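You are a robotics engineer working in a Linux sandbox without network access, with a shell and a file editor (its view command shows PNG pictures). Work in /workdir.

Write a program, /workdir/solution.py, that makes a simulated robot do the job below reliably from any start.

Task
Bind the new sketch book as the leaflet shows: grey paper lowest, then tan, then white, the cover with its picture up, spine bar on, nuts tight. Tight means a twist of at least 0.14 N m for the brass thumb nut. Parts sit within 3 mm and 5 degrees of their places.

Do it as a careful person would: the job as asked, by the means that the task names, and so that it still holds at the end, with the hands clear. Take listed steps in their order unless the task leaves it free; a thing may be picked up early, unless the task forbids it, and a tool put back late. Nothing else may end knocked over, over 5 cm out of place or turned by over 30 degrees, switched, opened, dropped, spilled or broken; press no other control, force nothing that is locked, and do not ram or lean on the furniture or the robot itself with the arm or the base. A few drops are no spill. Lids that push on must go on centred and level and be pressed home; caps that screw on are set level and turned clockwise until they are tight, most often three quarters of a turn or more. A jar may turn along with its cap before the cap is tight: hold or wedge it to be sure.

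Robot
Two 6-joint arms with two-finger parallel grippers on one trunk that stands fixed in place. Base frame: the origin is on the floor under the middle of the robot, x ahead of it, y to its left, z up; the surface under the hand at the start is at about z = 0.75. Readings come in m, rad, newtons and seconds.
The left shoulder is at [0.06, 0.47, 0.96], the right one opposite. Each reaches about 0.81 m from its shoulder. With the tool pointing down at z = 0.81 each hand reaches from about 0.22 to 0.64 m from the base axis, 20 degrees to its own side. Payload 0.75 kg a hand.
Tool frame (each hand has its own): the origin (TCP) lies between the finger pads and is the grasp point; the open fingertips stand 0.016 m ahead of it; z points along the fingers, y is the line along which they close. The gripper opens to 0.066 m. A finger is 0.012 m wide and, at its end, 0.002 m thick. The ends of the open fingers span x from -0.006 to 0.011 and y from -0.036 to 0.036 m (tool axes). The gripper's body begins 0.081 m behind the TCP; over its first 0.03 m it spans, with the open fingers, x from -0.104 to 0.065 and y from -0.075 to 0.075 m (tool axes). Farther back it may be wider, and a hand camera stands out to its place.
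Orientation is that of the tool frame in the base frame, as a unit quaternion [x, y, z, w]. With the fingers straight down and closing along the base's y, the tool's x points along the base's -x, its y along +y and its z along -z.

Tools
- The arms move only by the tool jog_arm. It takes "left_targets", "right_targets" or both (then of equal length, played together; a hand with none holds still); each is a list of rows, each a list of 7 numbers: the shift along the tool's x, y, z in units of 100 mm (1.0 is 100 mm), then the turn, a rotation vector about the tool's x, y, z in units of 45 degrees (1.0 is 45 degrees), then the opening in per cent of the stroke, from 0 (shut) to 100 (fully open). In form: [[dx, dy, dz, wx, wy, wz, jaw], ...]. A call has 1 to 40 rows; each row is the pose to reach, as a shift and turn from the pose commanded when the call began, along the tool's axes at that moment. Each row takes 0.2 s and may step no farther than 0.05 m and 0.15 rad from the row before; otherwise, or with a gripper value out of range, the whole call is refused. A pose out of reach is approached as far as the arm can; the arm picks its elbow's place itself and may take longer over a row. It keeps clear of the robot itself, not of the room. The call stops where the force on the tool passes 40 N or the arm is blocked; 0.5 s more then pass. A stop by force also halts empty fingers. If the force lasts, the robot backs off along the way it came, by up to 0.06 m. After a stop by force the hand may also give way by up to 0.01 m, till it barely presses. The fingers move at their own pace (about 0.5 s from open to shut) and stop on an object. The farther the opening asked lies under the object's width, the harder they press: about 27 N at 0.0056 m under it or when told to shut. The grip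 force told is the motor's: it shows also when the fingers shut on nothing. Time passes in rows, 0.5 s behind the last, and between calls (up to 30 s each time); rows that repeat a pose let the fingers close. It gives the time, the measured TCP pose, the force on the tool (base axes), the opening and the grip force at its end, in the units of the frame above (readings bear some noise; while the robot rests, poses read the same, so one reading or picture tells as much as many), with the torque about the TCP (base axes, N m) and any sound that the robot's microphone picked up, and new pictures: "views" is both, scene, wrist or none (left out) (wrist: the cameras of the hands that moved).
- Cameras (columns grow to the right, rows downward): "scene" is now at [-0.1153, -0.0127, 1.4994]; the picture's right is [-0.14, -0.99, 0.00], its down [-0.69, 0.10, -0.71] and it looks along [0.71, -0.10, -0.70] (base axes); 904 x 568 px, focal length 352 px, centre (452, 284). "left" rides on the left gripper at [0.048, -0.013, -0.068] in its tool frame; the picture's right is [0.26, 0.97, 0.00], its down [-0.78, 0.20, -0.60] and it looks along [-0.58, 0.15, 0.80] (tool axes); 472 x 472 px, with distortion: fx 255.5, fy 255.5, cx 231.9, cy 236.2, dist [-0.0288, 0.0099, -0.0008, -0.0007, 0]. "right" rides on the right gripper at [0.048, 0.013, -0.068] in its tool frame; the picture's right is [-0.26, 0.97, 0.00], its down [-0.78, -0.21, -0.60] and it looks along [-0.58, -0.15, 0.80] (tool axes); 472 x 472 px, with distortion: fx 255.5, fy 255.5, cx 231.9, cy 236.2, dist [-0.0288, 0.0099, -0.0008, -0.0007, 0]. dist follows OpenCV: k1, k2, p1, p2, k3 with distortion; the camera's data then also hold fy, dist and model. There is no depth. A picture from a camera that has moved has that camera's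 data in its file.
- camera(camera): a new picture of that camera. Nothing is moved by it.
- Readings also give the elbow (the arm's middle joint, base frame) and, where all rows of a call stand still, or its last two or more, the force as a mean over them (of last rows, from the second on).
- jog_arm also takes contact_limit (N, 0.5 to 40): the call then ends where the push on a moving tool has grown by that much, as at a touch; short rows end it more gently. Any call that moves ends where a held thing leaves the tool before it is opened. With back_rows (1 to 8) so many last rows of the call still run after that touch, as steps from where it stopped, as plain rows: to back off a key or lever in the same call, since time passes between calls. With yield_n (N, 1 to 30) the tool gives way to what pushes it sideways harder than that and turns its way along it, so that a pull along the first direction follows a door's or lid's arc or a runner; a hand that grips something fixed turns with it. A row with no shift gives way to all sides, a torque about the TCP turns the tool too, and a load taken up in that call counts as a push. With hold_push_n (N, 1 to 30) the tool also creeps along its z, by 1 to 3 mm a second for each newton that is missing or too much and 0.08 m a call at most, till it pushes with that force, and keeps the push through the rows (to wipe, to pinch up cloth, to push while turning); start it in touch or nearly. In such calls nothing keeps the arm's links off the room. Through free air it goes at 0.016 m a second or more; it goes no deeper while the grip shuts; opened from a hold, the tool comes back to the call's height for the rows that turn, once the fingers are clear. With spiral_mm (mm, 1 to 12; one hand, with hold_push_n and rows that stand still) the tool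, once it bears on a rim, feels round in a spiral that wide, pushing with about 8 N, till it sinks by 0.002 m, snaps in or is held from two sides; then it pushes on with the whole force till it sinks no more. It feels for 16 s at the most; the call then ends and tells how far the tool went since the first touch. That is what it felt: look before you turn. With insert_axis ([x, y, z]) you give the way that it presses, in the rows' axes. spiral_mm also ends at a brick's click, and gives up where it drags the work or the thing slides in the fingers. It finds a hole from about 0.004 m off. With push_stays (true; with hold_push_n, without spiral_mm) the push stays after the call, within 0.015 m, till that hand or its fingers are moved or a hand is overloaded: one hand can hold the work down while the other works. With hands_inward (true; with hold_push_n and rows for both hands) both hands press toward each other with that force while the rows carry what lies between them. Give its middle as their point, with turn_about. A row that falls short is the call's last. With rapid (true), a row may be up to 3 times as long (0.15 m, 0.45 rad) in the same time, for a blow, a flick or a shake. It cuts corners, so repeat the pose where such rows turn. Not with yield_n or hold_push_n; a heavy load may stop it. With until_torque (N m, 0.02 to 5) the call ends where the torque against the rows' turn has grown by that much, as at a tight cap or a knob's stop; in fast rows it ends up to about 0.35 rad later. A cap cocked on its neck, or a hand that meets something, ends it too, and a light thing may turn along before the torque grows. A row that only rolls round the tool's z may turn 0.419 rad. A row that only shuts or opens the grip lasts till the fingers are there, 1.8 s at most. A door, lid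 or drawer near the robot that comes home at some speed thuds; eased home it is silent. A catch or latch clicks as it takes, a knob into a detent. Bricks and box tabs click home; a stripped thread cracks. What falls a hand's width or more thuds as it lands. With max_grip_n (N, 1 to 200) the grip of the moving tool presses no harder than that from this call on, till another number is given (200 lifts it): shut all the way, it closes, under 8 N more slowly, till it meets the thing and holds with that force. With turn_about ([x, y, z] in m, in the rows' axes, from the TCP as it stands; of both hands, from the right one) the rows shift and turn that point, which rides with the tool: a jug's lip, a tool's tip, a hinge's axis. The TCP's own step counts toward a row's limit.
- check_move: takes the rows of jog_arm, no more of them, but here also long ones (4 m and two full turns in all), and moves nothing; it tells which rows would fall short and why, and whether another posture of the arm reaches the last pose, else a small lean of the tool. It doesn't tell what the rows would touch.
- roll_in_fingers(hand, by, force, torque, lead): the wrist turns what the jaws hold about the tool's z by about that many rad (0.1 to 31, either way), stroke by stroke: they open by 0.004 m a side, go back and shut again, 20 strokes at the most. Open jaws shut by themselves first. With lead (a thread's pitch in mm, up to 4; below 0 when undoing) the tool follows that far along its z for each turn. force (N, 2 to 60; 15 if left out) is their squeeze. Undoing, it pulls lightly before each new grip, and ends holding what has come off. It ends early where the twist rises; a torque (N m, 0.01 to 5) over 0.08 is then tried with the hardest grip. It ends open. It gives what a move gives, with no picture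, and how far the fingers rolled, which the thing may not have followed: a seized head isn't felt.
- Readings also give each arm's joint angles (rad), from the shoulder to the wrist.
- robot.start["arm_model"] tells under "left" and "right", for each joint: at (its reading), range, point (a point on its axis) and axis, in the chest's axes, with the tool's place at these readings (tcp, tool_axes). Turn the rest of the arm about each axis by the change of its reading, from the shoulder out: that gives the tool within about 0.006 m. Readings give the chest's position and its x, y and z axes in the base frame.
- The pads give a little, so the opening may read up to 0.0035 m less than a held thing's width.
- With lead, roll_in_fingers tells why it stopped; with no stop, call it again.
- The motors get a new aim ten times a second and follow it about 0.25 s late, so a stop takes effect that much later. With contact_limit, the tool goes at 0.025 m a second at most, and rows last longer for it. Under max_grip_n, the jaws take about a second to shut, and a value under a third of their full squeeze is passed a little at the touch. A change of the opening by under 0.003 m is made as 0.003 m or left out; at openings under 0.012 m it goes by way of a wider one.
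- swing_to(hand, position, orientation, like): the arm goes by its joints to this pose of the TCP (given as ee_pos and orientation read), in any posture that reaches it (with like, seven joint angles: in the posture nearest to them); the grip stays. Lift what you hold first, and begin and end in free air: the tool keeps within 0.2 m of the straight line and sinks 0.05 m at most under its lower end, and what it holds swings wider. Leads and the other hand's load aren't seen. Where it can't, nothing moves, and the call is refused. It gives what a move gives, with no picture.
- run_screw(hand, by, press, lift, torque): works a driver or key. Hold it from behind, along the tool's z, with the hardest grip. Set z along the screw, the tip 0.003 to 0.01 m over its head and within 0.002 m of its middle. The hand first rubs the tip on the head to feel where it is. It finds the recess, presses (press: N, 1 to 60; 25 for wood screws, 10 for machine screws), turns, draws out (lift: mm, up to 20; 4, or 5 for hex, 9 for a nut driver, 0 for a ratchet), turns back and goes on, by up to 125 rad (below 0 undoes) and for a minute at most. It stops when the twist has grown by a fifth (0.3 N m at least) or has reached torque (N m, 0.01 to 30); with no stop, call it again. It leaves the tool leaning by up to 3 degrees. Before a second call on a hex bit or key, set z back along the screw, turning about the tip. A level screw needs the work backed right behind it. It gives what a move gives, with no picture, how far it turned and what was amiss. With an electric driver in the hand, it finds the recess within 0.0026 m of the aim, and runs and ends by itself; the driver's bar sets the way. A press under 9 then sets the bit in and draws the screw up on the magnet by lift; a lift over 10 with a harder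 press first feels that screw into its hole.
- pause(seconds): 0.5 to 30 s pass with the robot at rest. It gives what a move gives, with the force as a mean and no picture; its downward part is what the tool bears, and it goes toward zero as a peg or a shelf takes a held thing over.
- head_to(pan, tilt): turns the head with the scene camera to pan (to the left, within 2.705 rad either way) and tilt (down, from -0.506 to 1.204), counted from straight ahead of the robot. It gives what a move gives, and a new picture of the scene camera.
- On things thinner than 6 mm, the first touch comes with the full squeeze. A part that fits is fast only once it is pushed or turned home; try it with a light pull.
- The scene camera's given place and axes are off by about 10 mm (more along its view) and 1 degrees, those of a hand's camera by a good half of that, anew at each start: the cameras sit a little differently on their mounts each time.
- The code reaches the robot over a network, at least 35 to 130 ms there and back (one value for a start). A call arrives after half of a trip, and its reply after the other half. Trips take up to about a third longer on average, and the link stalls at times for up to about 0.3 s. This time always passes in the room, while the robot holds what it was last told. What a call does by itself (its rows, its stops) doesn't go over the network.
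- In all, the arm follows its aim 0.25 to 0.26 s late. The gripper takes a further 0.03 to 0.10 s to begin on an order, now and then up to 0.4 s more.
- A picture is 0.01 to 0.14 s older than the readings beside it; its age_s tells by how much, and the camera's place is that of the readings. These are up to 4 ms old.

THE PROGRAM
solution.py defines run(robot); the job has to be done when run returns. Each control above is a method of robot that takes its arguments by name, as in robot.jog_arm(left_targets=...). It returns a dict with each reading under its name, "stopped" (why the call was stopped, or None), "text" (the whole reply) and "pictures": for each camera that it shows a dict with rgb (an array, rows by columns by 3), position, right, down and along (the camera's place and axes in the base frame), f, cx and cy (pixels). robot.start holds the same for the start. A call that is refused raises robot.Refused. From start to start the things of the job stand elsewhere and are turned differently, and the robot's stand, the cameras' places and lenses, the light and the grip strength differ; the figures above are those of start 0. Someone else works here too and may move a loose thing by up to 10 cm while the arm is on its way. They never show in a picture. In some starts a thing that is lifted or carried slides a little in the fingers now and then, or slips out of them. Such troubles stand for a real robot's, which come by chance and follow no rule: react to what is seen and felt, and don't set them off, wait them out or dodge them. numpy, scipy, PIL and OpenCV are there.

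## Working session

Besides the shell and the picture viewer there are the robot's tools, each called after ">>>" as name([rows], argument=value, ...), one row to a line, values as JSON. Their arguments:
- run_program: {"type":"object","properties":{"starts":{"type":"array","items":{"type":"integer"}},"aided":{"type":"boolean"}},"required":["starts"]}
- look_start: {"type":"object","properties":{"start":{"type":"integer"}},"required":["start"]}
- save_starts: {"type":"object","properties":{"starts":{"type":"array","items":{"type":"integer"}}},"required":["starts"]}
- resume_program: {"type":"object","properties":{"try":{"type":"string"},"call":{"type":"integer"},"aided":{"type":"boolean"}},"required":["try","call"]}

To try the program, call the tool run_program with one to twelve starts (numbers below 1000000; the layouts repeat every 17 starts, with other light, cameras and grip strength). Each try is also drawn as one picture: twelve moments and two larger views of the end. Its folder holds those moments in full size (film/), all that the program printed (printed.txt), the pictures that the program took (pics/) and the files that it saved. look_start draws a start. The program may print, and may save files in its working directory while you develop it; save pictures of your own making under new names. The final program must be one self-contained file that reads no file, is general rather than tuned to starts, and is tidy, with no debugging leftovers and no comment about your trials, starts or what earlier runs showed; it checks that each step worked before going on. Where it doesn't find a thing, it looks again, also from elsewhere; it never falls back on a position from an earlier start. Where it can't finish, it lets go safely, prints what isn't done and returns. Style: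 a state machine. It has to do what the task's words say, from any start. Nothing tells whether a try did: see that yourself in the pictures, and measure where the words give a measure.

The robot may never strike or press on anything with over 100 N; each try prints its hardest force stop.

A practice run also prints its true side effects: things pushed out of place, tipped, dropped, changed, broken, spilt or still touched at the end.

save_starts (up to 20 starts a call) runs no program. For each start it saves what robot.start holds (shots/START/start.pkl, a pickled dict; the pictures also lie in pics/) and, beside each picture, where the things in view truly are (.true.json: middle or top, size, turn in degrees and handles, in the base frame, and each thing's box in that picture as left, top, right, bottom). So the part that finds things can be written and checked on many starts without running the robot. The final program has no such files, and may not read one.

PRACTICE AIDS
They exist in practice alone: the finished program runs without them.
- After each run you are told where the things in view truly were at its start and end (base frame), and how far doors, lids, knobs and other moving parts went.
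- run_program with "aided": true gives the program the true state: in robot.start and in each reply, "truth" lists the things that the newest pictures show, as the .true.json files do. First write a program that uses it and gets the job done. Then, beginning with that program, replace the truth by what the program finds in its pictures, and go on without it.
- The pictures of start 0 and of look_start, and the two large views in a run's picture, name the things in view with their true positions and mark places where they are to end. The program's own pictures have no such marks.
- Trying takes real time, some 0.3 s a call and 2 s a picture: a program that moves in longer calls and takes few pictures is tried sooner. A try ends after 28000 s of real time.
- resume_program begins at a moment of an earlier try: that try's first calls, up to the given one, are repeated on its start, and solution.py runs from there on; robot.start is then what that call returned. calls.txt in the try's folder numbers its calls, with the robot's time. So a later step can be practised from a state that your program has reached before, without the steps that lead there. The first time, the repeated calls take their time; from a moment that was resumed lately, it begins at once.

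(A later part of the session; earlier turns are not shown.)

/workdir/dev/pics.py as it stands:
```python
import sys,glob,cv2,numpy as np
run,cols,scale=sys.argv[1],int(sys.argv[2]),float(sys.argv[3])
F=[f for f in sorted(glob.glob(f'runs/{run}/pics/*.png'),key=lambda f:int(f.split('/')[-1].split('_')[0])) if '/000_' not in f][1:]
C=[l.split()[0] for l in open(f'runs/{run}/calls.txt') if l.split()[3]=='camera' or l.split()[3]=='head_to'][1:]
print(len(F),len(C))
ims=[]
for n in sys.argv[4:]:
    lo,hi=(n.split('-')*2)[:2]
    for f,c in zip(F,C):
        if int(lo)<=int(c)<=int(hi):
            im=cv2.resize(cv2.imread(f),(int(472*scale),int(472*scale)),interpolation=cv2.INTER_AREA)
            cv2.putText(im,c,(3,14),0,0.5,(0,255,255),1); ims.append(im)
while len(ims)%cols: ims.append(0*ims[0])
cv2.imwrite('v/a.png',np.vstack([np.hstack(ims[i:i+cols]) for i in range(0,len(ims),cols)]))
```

View /workdir/v/a142.png

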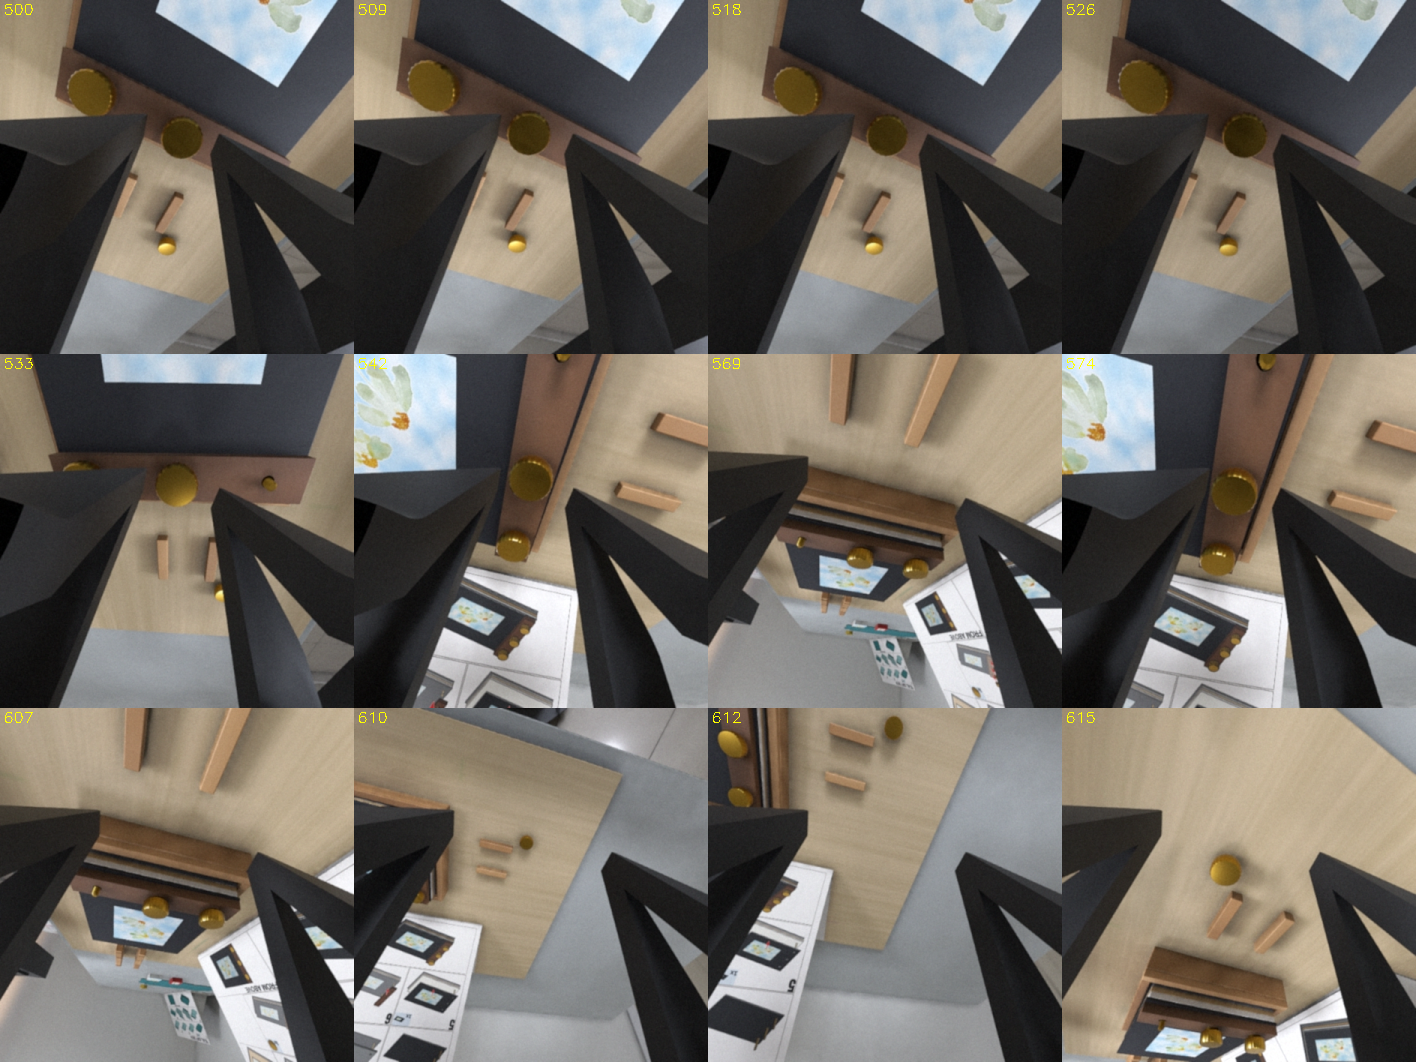

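```bash
cd /workdir && awk '$2>795 && $2<1010' runs/111_start142/calls.txt | awk '{printf "%s:%s:%s ", $1,$2,substr($4,1,3)}'; echo; python dev/pics.py 111_start142 5 0.65 630-730 && cp v/a.png v/a142.png
```

```text
613:796.7:jog 614:798.1:jog 615:798.1:cam 616:800.6:jog 617:804.6:jog 618:806.0:jog 619:806.0:cam 620:809.9:jog 621:811.5:jog 622:812.8:jog 623:812.9:cam 624:814.2:jog 625:814.3:cam 626:815.5:jog 627:816.8:jog 628:816.9:cam 629:818.8:jog 630:820.1:jog 631:822.5:jog 632:822.6:cam 633:824.2:jog 634:825.2:jog 635:825.2:cam 636:826.4:jog 637:826.5:cam 638:829.8:jog 639:830.5:jog 640:832.7:jog 641:832.8:cam 642:834.7:jog 643:835.5:jog 644:836.4:jog 645:837.3:jog 646:840.3:jog 647:841.3:jog 648:842.3:jog 649:844.2:jog 650:844.3:cam 651:846.8:jog 652:848.3:jog 653:855.7:jog 654:856.9:jog 655:856.9:cam 656:859.8:jog 657:864.4:jog 658:864.5:cam 659:866.4:jog 660:866.4:cam 661:869.8:jog 662:869.8:cam 663:873.0:jog 664:873.1:cam 665:876.6:jog 666:876.7:cam 667:880.8:jog 668:881.8:jog 669:881.9:cam 670:887.8:jog 671:888.7:jog 672:888.8:cam 673:894.7:jog 674:895.7:jog 675:895.7:cam 676:897.4:jog 677:897.4:cam 678:899.6:jog 679:900.4:jog 680:901.8:jog 681:901.8:cam 682:904.6:jog 683:905.8:jog 684:908.1:jog 685:908.2:cam 686:911.5:jog 687:912.8:jog 688:912.9:cam 689:916.2:jog 690:916.3:cam 691:919.7:jog 692:919.8:cam 693:924.4:jog 694:924.5:cam 695:927.6:jog 696:927.6:cam 697:929.5:jog 698:929.6:cam 699:931.4:jog 700:931.4:cam 701:933.0:jog 702:933.1:cam 703:934.7:jog 704:934.8:cam 705:936.5:jog 706:936.6:cam 707:938.4:jog 708:938.5:cam 709:940.1:jog 710:940.2:cam 711:942.0:jog 712:942.1:cam 713:945.8:jog 714:946.6:jog 715:947.5:jog 716:947.6:cam 717:949.0:jog 718:957.8:jog 719:960.8:jog 720:962.1:jog 721:962.2:cam 722:963.5:jog 723:964.2:jog 724:965.6:jog 725:966.8:jog 726:968.8:jog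 727:973.3:jog 728:974.7:jog 729:974.7:cam 730:977.3:jog 731:981.2:jog 732:982.6:jog 733:982.7:cam 734:984.7:jog 735:989.1:jog 736:990.0:jog 737:990.1:cam 738:993.2:jog 739:997.8:jog 740:997.8:cam 741:1002.6:jog 742:1004.0:jog 743:1004.1:cam 744:1007.0:jog 
288 288
```

View /workdir/v/a142.png

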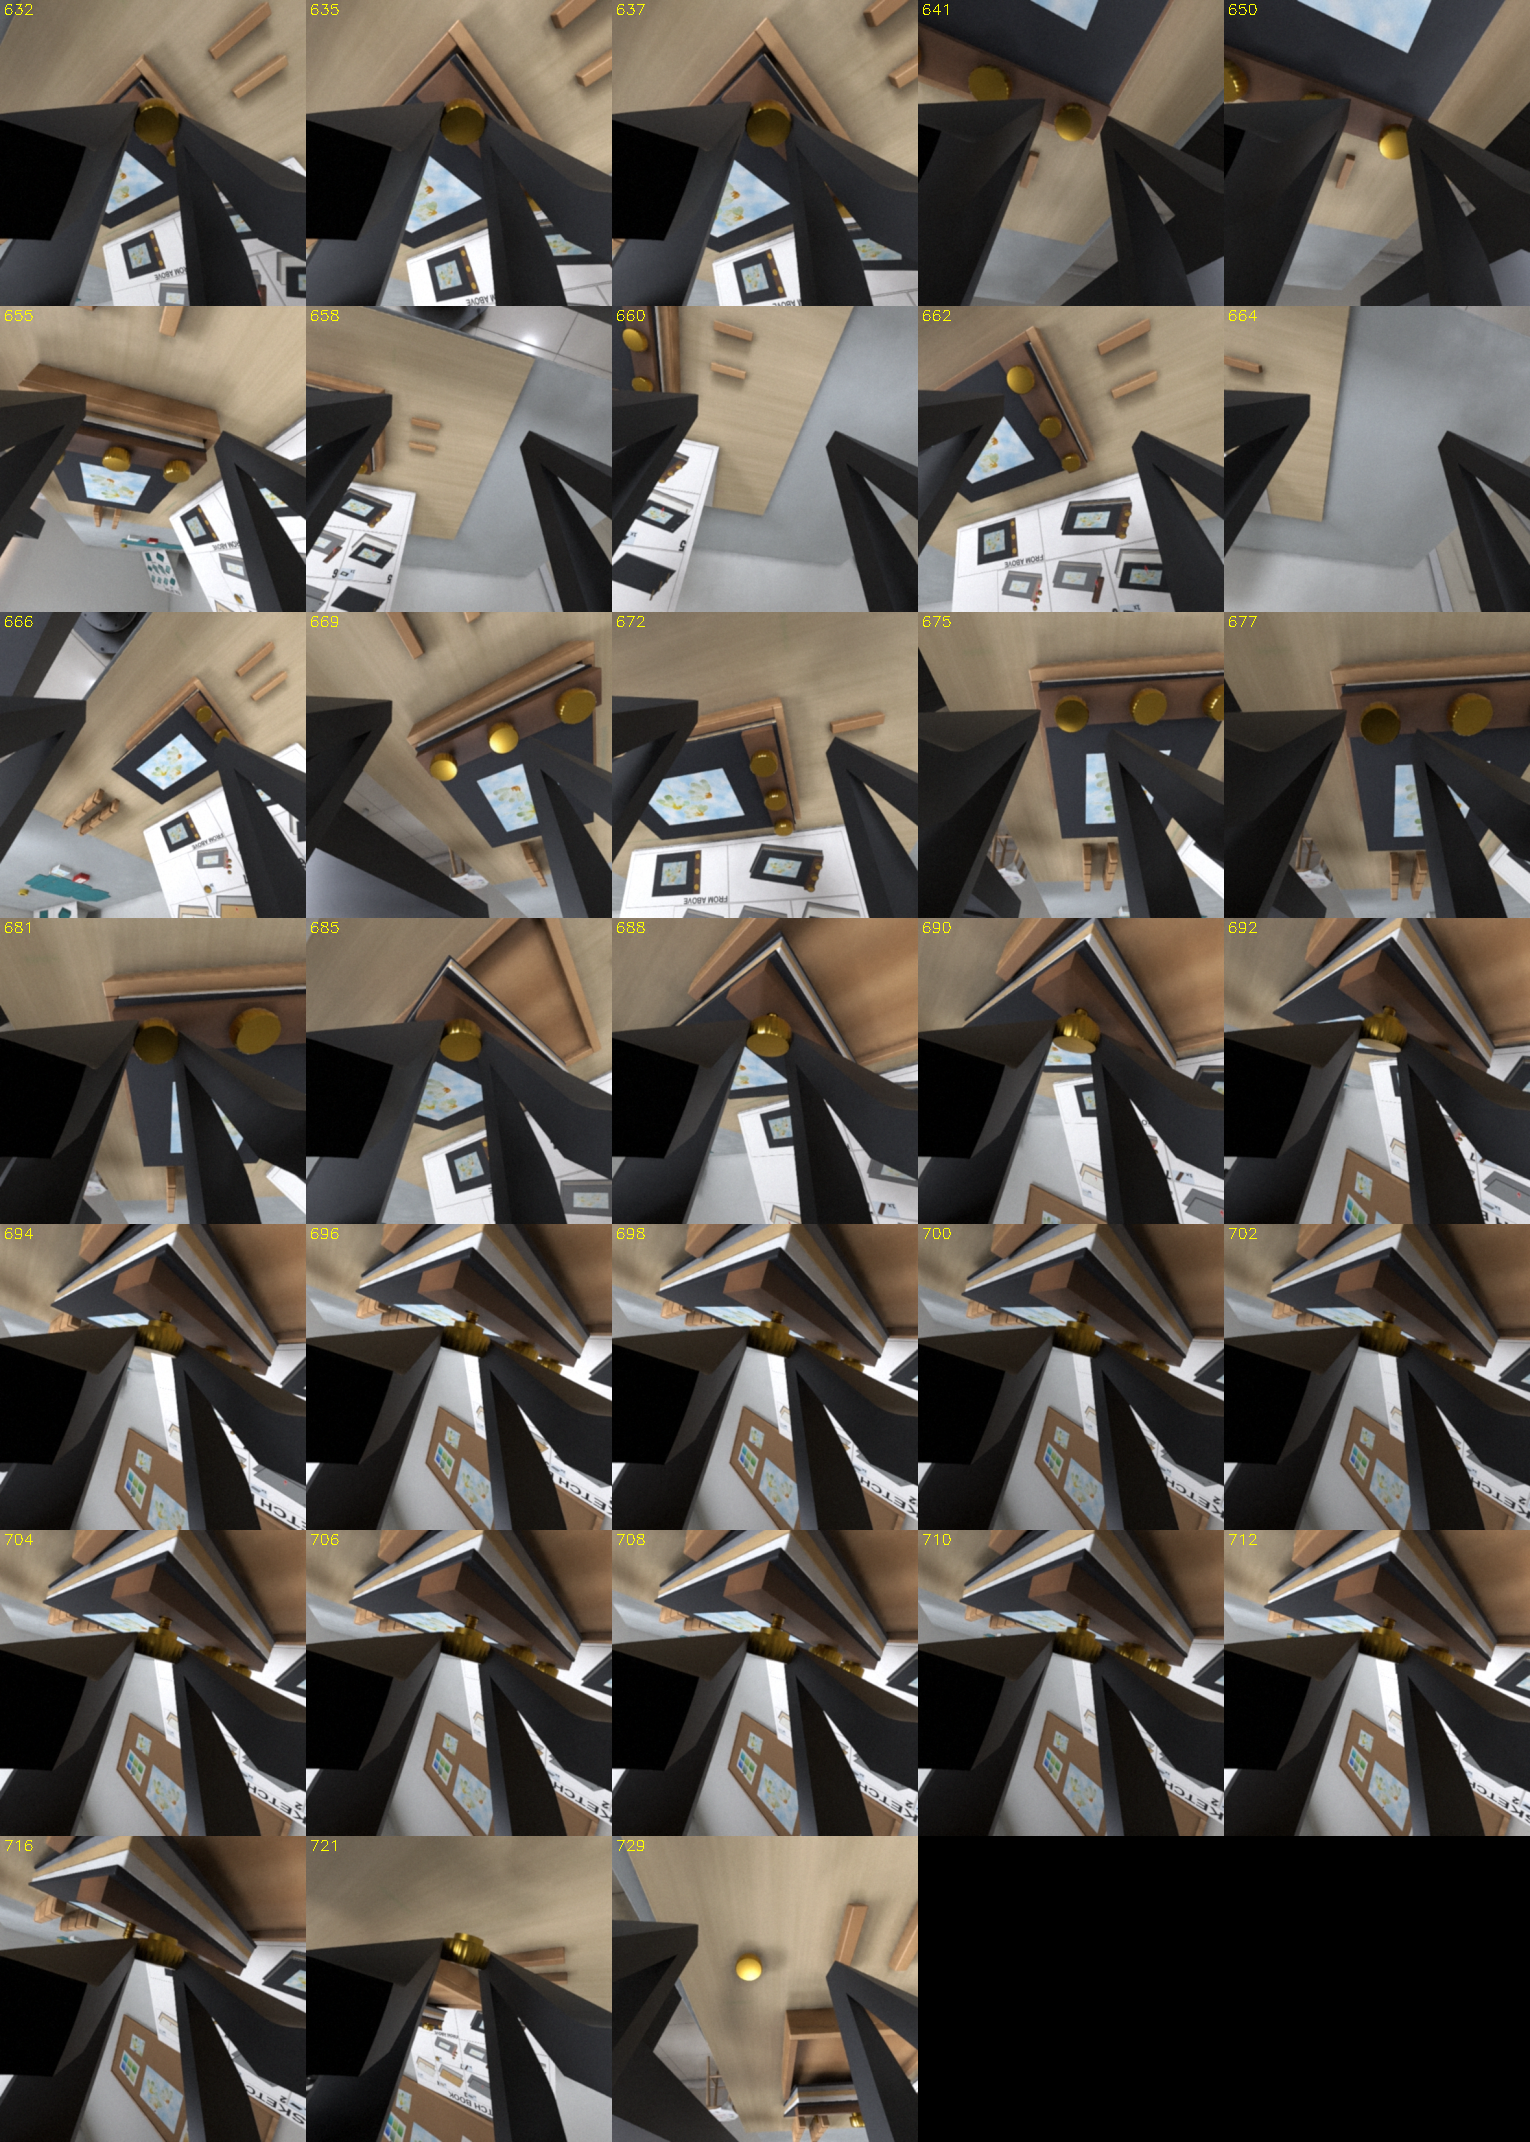

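```bash
cd /workdir && cat dev/rp.py; echo ------; sed -n '1,/def carry_nut/p' src/h_job.py | sed -n '/def take_up/,/def find_rack\|def read_rack\|# ---- states: the plates\|def look_at_rack/p' | head -60; echo ...; sed -n '/def find_nuts/,/def carry_nut/p' src/h_job.py
```

```text
# replay helpers for clean-build runs
exec(open('/workdir/dev/lib.py').read())
def say(*a): print('   ',*a)
def report(*a): pass
class RLink:
    def __init__(s,run):
        s.now={'left_grip_width':0.066,'right_grip_width':0.066,'left_finger_force':20,'left_wrist_force':0,'left_joint angles':[0.9,0.4,0,1.2,0,1.5,0.9],'right_joint angles':[0.3,0.2,0,1.4,0,1.5,0.3]}
        F=[f for f in sorted(glob.glob(f'/workdir/runs/{run}/pics/*.png'),key=lambda f:int(f.split('/')[-1].split('_')[0])) if '/000_' not in f][1:]
        C=[int(l.split()[0]) for l in open(f'/workdir/runs/{run}/calls.txt') if l.split()[3] in('camera','head_to')][1:]
        s.files=dict(zip(C,F))
    def goto(s,call,hand,width):
        s.file=s.files[call]; v=s.view(hand.side)
        q=backward(inv(hand.shoulder)@v.pose@inv(hand.seat),WRIST_DOWN)*hand.signs
        s.now[hand.side+'_joint angles']=[q[0],q[1],0,*q[2:]]; s.now[hand.side+'_grip_width']=width
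    def view(s,cam):
        j=json.load(open(s.file[:-3]+'json')); j['rgb']=cv2.imread(s.file)[:,:,::-1].copy(); return View(j)
def replay_job(run,origin):
    job=Job.__new__(Job); Bench.__init__(job); job.link=RLink(run); job.left,job.right=Hand(job.link,'left'),Hand(job.link,'right')
    job.troubles=0; job.held=None; job.strokes=Counter(); job.rack={}
    for part in PARTS: job.stack.append(part.solid.at(shifted(0,POST_Y,job.stack_z)))
    for h in (job.left,job.right): h.board=shifted(*origin,0.762)
    job.link.goto(min(c for c,f in job.link.files.items() if 'left' in f),job.left,0.066)
    print('seat',job.left.learn_seat(job.left.look(),[block((-2, 2), (-2, 2), (-0.1, TABLE_Z), TABLE.colour)]))
    return job
------
    def take_up(self):
        """Takes the work up with empty hands, by what is left to do."""
        self.surveyed = True
        if self.part is None:
            return self.check_posts
        return self.take_plate if self.part.name in self.rack else self.check_part

    # ---- states: the papers and the cover

    def grasp_plate(self, place, offset=np.eye(4)):
        self.right.move(place @ self.part.hold @ offset, step=0.015)
        self.right.settle(place @ self.part.hold @ offset, 0.002)
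        self.close_on_plate(place)

    def close_on_plate(self, place):
        hand, part = self.right, self.part
        hand.grip(0)
        say('width', hand.width, self.link.now['right_finger_force'], tw(inv(place @ part.hold) @ hand.tool))
        if not hand.holds(part.size[2]):
            raise Trouble(f"the {part.name} isn't between the fingers")
        self.held = inv(place) @ hand.tool

    def take_plate(self):
        """Grasps the next plate in the rack and draws it out of its slot."""
        hand, part = self.right, self.part
        self.watch_from(WATCH)
        before = self.rack[part.name] @ part.hold @ shifted(z=-0.05)
        above = hand.solve(shifted(z=0.10) @ before, WRIST_UP)
        if above is None:
            raise Trouble(f"the {part.name} is out of reach")
        hand.opening = 0.030
        hand.go([above])
        hand.move(before)
        hand.settle(before, 0.003)
        view = self.bearings(hand, 2000, landmarks=self.rack_solids())
        for play, samples in ((RACK_PLAY, 600), (spread([0.015, 0.003, 0.004], [2, 2, 2]), 5000)):
            fit = find(view, [part.solid], self.scenery(but=part), self.rack[part.name], play, samples)
            if fit.share > 0.6:
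                break
        say('in rack', tw(inv(self.rack[part.name]) @ fit.place), round(fit.share, 2))
        if fit.share < 0.7 and hand.lost:
            raise Trouble("the rack isn't where it was seen")
        if fit.share < 0.4:
            hand.move(shifted(z=0.10) @ before)
            return self.find_plate
        self.grasp_plate(fit.place)
        self.loose = fit.place
        hand.move(shifted(z=0.04) @ self.loose @ part.hold, step=0.01)
        return self.lift_plate

    def lift_plate(self):
        hand, part = self.right, self.part
        hand.move(shifted(z=LIFT) @ self.loose @ part.hold, step=0.025)
        if not hand.holds(part.size[2]):
            raise Trouble(f"the {part.name} has left the fingers")
        del self.rack[part.name]
        return self.carry_plate

    def retake_cover(self):
        """Takes the cover again where it hangs on the tip of a post, with its near edge in the air."""
...
    def find_nuts(self):
        self.spots = []
        for count, view in enumerate(self.lookouts()):
            self.spots += [p for p in self.loose_nuts(view) if all(norm(p - q) > 0.02 for q in self.spots)]
            if len(self.spots) >= len(self.free_posts) and count >= self.troubles % 4:
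                break
        say('spots', np.round(self.spots, 3).tolist())
        if not self.spots:
            raise Trouble("no loose nut is found")
        self.spots.sort(key=lambda p: self.left.stretch(pose(p) @ DOWN))
        self.spots.insert(0, self.spots.pop(self.troubles % len(self.spots)))
        return self.study_nut

    def nut_views(self, spot, turn_wanted, earlier):
        """Poses for a close picture of a nut, cheapest where it is in plain sight from a new side."""
        for turn, height, pitch in itertools.product(range(-120, 121, 15), (0.05, 0.07, 0.09, 0.12, 0.15),
                                                     range(0, -41, -10)):
            T = (pose(spot) @ turned(Z, self.left.outwards(spot) + turn) @ turned(Y, pitch) @ DOWN
                 @ shifted(0.035, 0, -height))
            eye = (T @ self.left.mount)[:3, 3]
            if self.left.stretch(T) < REACH and all(norm(np.cross(unit(eye - spot), unit(other - spot))) > 0.3
                                                    for other in earlier):
                yield abs(turn - turn_wanted) + 1000 * height + 0.5 * abs(pitch) + 800 * self.hidden(spot, eye), T

    def study_nut(self):
        """Looks at the first loose nut from two sides to see how it lies."""
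        hand, sights = self.left, []
        for side in (-1, 1):
            spot, earlier = self.spots[0], [view.pose[:3, 3] for view, _ in sights]
            T = self.choose(self.nut_views(spot, 55 * side + 30 * self.change, earlier), STROKE, spot)
            if T is None:
                raise Trouble("the hand has no room to look at a nut")
            self.travel(T, STROKE)
            view = self.bearings(hand, 1500)
            self.spots[0] = min(self.loose_nuts(view), key=lambda p: norm(p - spot), default=spot + 1)
            if norm(self.spots[0] - spot) > 0.025:
                raise Trouble("a nut isn't where it was seen")
            sights.append((view, self.spots[0]))
        self.loose = resting_nut(sights, self.scenery())
        if self.loose is None:
            raise Trouble("it isn't plain how a nut lies")
        return self.take_nut

    def over_nut(self, nut, tips):
        """The left tool's pose round a nut with its tips at a height, leaning as far as the arm's reach needs."""
        head = apply(nut, [0, 0, 0.002])
        for pitch in range(30):
            T = (pose(head) @ turned(Z, self.left.outwards(head)) @ turned(Y, -pitch) @ DOWN
                 @ shifted(z=head[2] - tips - 0.016 - 0.0001 * pitch))
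            if self.left.stretch(T) < REACH:
                break
        return T

    def nut_grasps(self, slants):
        """Grasps of the nut, cheapest where it needs the least turning before it can go on the farthest free post."""
        wanted = -lean(self.over_nut(self.on_post(max(self.free_posts), ON_TIP_Z + HOVER), ON_TIP_Z + HOVER) @ DOWN)
        tilt, head = lean(self.loose), apply(self.loose, [0, 0, 0.002])
        outwards, top = self.left.outwards(head), math.atan2(self.loose[1, 2], self.loose[0, 2]) / DEG
        ways = ([(top, tilt), (top + 180, -tilt)] if 10 < tilt < 170
                else [(outwards + turn, tilt) for turn in range(-170, 171, 10)])
        for (way, tilt), pitch, slant in itertools.product(ways, range(-40, 39, 2), slants):
            cost = 0.03 * abs((way - outwards - 60 * self.change + 180) % 360 - 180) + 10 * abs(slant)
            if abs(tilt) < 10:
                cost += abs(pitch - wanted) + 10 * (pitch > wanted + 0.5)
            else:
                cost += (2 * max(0, abs(pitch - tilt) - 39) + 0.1 * max(abs(pitch), abs(pitch - tilt))
                         + 3 * (pitch < -20))
            yield cost, (pose(head) @ turned(Z, way) @ turned(Y, pitch) @ turned(X, slant) @ DOWN
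                         @ shifted(-0.003, 0, -0.012))

    def sight_nut(self):
        """Corrects the loose nut's pose by a picture. Returns whether it shows there."""
        view = self.bearings(self.left, 1000)
        fit = find_nut(view, self.scenery(), self.loose, samples=300)
        say('nut', tw(inv(self.loose) @ fit.place), round(fit.share, 2), shows_brass(view, fit.place))
        seen = fit.share > (0.3 if shows_brass(view, fit.place) else 0.45)
        if seen:
            self.loose = fit.place
        return seen

    def take_nut(self):
        """Grasps the nut. With little room the fingers take it aslant, and it is set down in the open first."""
        hand = self.left
        for opening, slants, reach in ((NUT_OPENING, [0], REACH), (NUT_WIDTH + 0.008, range(-24, 25, 8), REACH),
                                       (NUT_WIDTH + 0.008, range(-24, 25, 8), FULL_REACH)):
            grasp = self.choose(self.nut_grasps(slants), opening, self.loose[:3, 3], reach=reach)
            if grasp is not None:
                break
        else:
            return self.rake_nut
        self.travel(grasp @ shifted(z=-0.03), opening)
        hold = inv(self.loose) @ grasp
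        for back in (0.008, 0):
            if not self.sight_nut() and self.hidden(self.loose[:3, 3], hand.camera[:3, 3]) < 0.3:
                raise Trouble("the nut isn't where it was seen")
            hand.move(self.loose @ hold @ shifted(z=-back), step=0.012)
        hand.settle(self.loose @ hold, 0.0013, 5)
        hand.grip(0)
        say('width', hand.width)
        if not hand.holds(NUT_WIDTH):
            raise Trouble("the nut isn't between the fingers")
        self.sight_nut()
        self.held = inv(self.loose) @ hand.tool
        say('in hand', tw(inv(hold) @ self.held), (inv(self.held)[:3, 3] * 1000).round(1), 'pitch', round(lean(hand.tool @ DOWN)))
        del self.spots[0]
        return self.lift_nut

    def lift_nut(self):
        """Takes the nut away from edges and corners to the open board, so low that it wouldn't roll far if it fell."""
        hand, obstacles, (x, y, z) = self.left, self.obstacles() + self.left.body, self.loose[:3, 3]
        inner, middle, grasp = max(x, -0.11), np.clip(y, 0.17, 0.26), hand.tool
        path = [shifted(z=max(0.01, 0.018 - z)) @ grasp]
        for there in ((inner, y), (inner, middle), (-0.03, middle)):
            goal = shifted(there[0] - x, there[1] - y, max(0.01, 0.03 - z)) @ grasp
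            if not all(hand.fits(shifted(z=-0.008) @ T, obstacles, NUT_WIDTH, reach=FULL_REACH)
                       for T in between(path[-1], goal, 0.015, 1)):
                break
            path.append(goal)
        say('legs', len(path) - 1)
        hand.withdraw(*path, step=0.025)
        return self.carry_nut if lean(self.loose) < 10 and abs(self.held[2, 1]) < 0.1 else self.right_nut

    def rake_nut(self):
        """Rakes a nut out of a corner where it can't be grasped, with the shut fingertips behind it."""
        middle = self.loose[:3, 3]
        ring = np.array([rot(Z * degrees * DEG) @ X for degrees in range(0, 360, 10)])

        def blocked(way):
            swept = np.vstack([middle + s * way + r * ring
                               for s, r in ((0.25, 0.009), (0.5, 0.011), (0.75, 0.015), (1, 0.02))])
            return np.mean(ground(self.obstacles(middle), swept[:, :2]) > middle[2])

        ways = sorted(0.06 * ring, key=lambda way: 2 * blocked(way) + self.left.stretch(pose(middle + way) @ DOWN))
        if any(self.nudge(middle - back * way + z * Z, [way], middle)
               for back, z in ((0.35, -0.002), (0.25, 0.002)) for way in ways[:6]):
            raise Trouble("a nut had to be raked out of a corner")
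        raise Trouble("the hand has no room to take a nut")

    def right_nut(self):
        """Sets the nut down in the open, as nearly upright as the wrist can turn it."""
        hand, options = self.left, []
        for (x, y), turn, pitch in itertools.product(CLEARINGS, range(-150, 151, 30), range(-40, 39, 2)):
            spot = np.array([x, y, 0])
            T = pose(spot) @ turned(Z, hand.outwards(spot) + turn) @ turned(Y, pitch) @ DOWN @ shifted(z=-0.012)
            nut = T @ inv(self.held)
            lowest = min(solid.at(nut).lowest() for solid in NUT)
            crowded = any(norm(p[:2] - spot[:2]) < 0.06 for p in self.spots)
            cost = lean(nut) + 0.03 * abs(turn) + 2 * CLEARINGS.index((x, y)) + 100 * crowded
            options.append((cost, shifted(z=max(0.0005 - lowest, 0.005)) @ T))
        T = self.choose(options, NUT_OPENING)
        if T is None:
            raise Trouble("the hand has no room to set a nut down")
        self.travel(shifted(z=0.025) @ T)
        self.bearings(hand, 1000, placed(hand.tool @ inv(self.held), NUT))
        if not hand.holds(NUT_WIDTH):
            raise Trouble("the nut has left the fingers")
        hand.move(shifted(z=0.005) @ T, step=0.01)
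        hand.settle(T, 0.0015, 5)
        self.spots.insert(0, (hand.tool @ inv(self.held))[:3, 3])
        say('set down', tw(hand.tool @ inv(self.held)), 'lean', lean(hand.tool @ inv(self.held)))
        hand.grip(NUT_OPENING)
        self.held = None
        hand.withdraw(hand.tool @ shifted(z=-0.03), step=0.012)
        return self.study_nut

    def carry_nut(self):
```

```bash
cd /workdir && cat src/g_bench.py
```

```text
# ------------------------------------------------------------------ the work

SEATED_Z, ON_TIP_Z = 0.0596, 0.0643    # of a nut's middle: about to bear on the bar, and just set on its post


class Bench:
    """What is known of the work: where things are, and how far the book has got."""

    def __init__(self):
        self.book = np.eye(4)      # the back cover's pose
        self.rack = {part.name: part.in_rack(y) for part, y in zip(PLATES, SLOTS_Y)}    # the plates that stand there
        self.stack = [BACK_COVER]  # the book's parts so far, lowest first, in the book's frame
        self.spots = []            # where loose nuts were last seen
        self.heights = {}          # posts that bear a nut: x -> the nut's height
        self.firm = Counter()      # post -> strokes in which its nut has taken the full twist
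        self.post = None           # the post that is being worked on

    @property
    def part(self):
        """The flat part that comes next; None when all are on."""
        return (*PARTS, None)[len(self.stack) - 1]

    @property
    def stack_z(self):
        return BACK_Z + sum(part.size[2] for part in PARTS[:len(self.stack) - 1])

    @property
    def free_posts(self):
        return [x for x in POST_X if x not in self.heights]

    def on_post(self, x, height):
        return self.book @ shifted(x, POST_Y, height)

    # ---- solids in the book's frame

    def tips(self):
        return posts(max(self.stack_z, TIP_Z - 0.012), TIP_Z - 0.0005, self.free_posts)

    def picture(self):
        """The cover's picture, once the cover lies on the book."""
        return [PICTURE.at(cover.place @ inv(COVER.solid.place)) for cover in self.stack[len(PLATES):len(PLATES) + 1]]

    def nuts(self):
        """The nuts on the posts that aren't being worked on."""
        return [solid.at(shifted(x, POST_Y, z)) for x, z in self.heights.items() if x != self.post for solid in NUT]

    def surface(self):
        """What shows of the book from above and can't swivel on the posts unseen."""
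        return self.stack[-1:] + self.tips() + (self.picture() if self.part else self.nuts())

    # ---- solids in the board's frame

    def rack_solids(self, but=None):
        return [part.solid.at(self.rack[part.name]) for part in PLATES if part.name in self.rack and part is not but]

    def movable(self, but=None):
        book = self.stack + self.picture() + posts(BACK_Z, TIP_Z - 0.001) + self.nuts()
        return placed(self.book, book) + self.rack_solids(but)

    def scenery(self, but=None):
        return BOARD + SURROUNDINGS + self.movable(but)

    def obstacles(self, but=None):
        """The scenery with the loose nuts, but for the one at a place."""
        others = [p for p in self.spots if but is None or norm(p[:2] - but[:2]) > 0.015]
        return self.scenery() + [Solid(pose(p), (0.022, 0.022, 0.022), BRASS, True) for p in others]

    def off_ground(self, T, width, gap=0.002):
        """The tool's pose T, raised as far as the fingertips need to stay off what is under them."""
        tips = apply(T, np.vstack([finger.corners[:2] for w in (width, min(width, 0.02)) for finger in Finger.pair(w)]))
        return shifted(z=max(0, (ground(self.scenery(), tips[:, :2]) + gap - tips[:, 2]).max())) @ T

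    def hidden(self, spot, eye):
        """The share of a nut at a spot that the scenery hides from an eye."""
        rays = spot + 0.009 * np.array([X, -X, Y, -Y]) - 0.002 * Z - eye
        return np.mean(cast(placed(pose(-eye), self.scenery()), rays, Z)[0] < 1)

    # ---- measuring; `extra` are further solids in the picture

    def bearings(self, hand, samples=600, extra=(), landmarks=(), trust_book=True, touched=False):
        """A picture from a hand, which also corrects the hand's idea of where it is."""
        view = hand.look()
        if touched:
            self.follow_book(view, list(extra))
        book = placed(self.book, self.surface()) if trust_book else []
        hand.learn_place(view, BOARD + book + list(landmarks), SURROUNDINGS + self.movable() + list(extra), samples)
        say('   not placed') if hand.lost else None
        return view

    def loose_nuts(self, view):
        """Where a picture shows nuts that aren't on the posts."""
        return [p for p in spot_nuts(view, self.scenery())
                if all(norm(p[:2] - self.on_post(x, 0)[:2, 3]) > (0.011 if x in self.heights else 0.005)
                       for x in POST_X)]

    def fit_book(self, view, model, others, searches, play, spacing):
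        """The best fit of some of the book's solids in ever wider searches. But for play, it slides along y only."""
        others, fits = BOARD + SURROUNDINGS + self.rack_solids() + others, []
        for doubt, samples in searches:
            sigma = adjoint(shifted(0, POST_Y)) @ spread([0.001 * play, doubt, 0], [0, 0, 0.5 * play])
            fits.append(find(view, model, others, self.book, sigma, samples, spacing))
            if fits[-1].share > 0.6:
                break
        return max(fits, key=lambda fit: fit.merit)

    def find_book(self, view, extra=(), play=1.0):
        """Measures the book's pose by its top and its posts."""
        others = placed(self.book, self.stack[:-1]) + list(extra)
        fit = self.fit_book(view, self.surface(), others, ((0.002, 600), (0.015, 3000)), play, 5)
        if fit.share > 0.3:
            self.book = fit.place
        say('book', tw(self.book), round(fit.share, 2))

    def follow_book(self, view, extra):
        """Corrects the book's place where a hand may have dragged it, by how well it and the jig fit together."""
        def merit(dy):
            book = shifted(y=dy) @ self.book
            others = SURROUNDINGS + placed(book, self.stack[:-1]) + extra
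            return find(view, BOARD + placed(book, self.surface()), others, np.eye(4), sigma, 300).merit - 60 * abs(dy)

        sigma = adjoint(self.on_post(self.post, TIP_Z)) @ spread(0.0015, 0.3)
        self.book = shifted(y=max(np.arange(-3, 4) * 0.001, key=merit)) @ self.book
        say('follow', tw(self.book))

    def find_posts(self, view, extra=()):
        """Measures the book's pose by the tips of its posts."""
        others = placed(self.book, self.stack) + list(extra)
        fit = self.fit_book(view, self.tips(), others, ((0.001, 300), (0.005, 2000)), 0.75, 3)
        if fit.share > 0.4:
            self.book = fit.place
        say('posts', tw(self.book), round(fit.share, 2))
```

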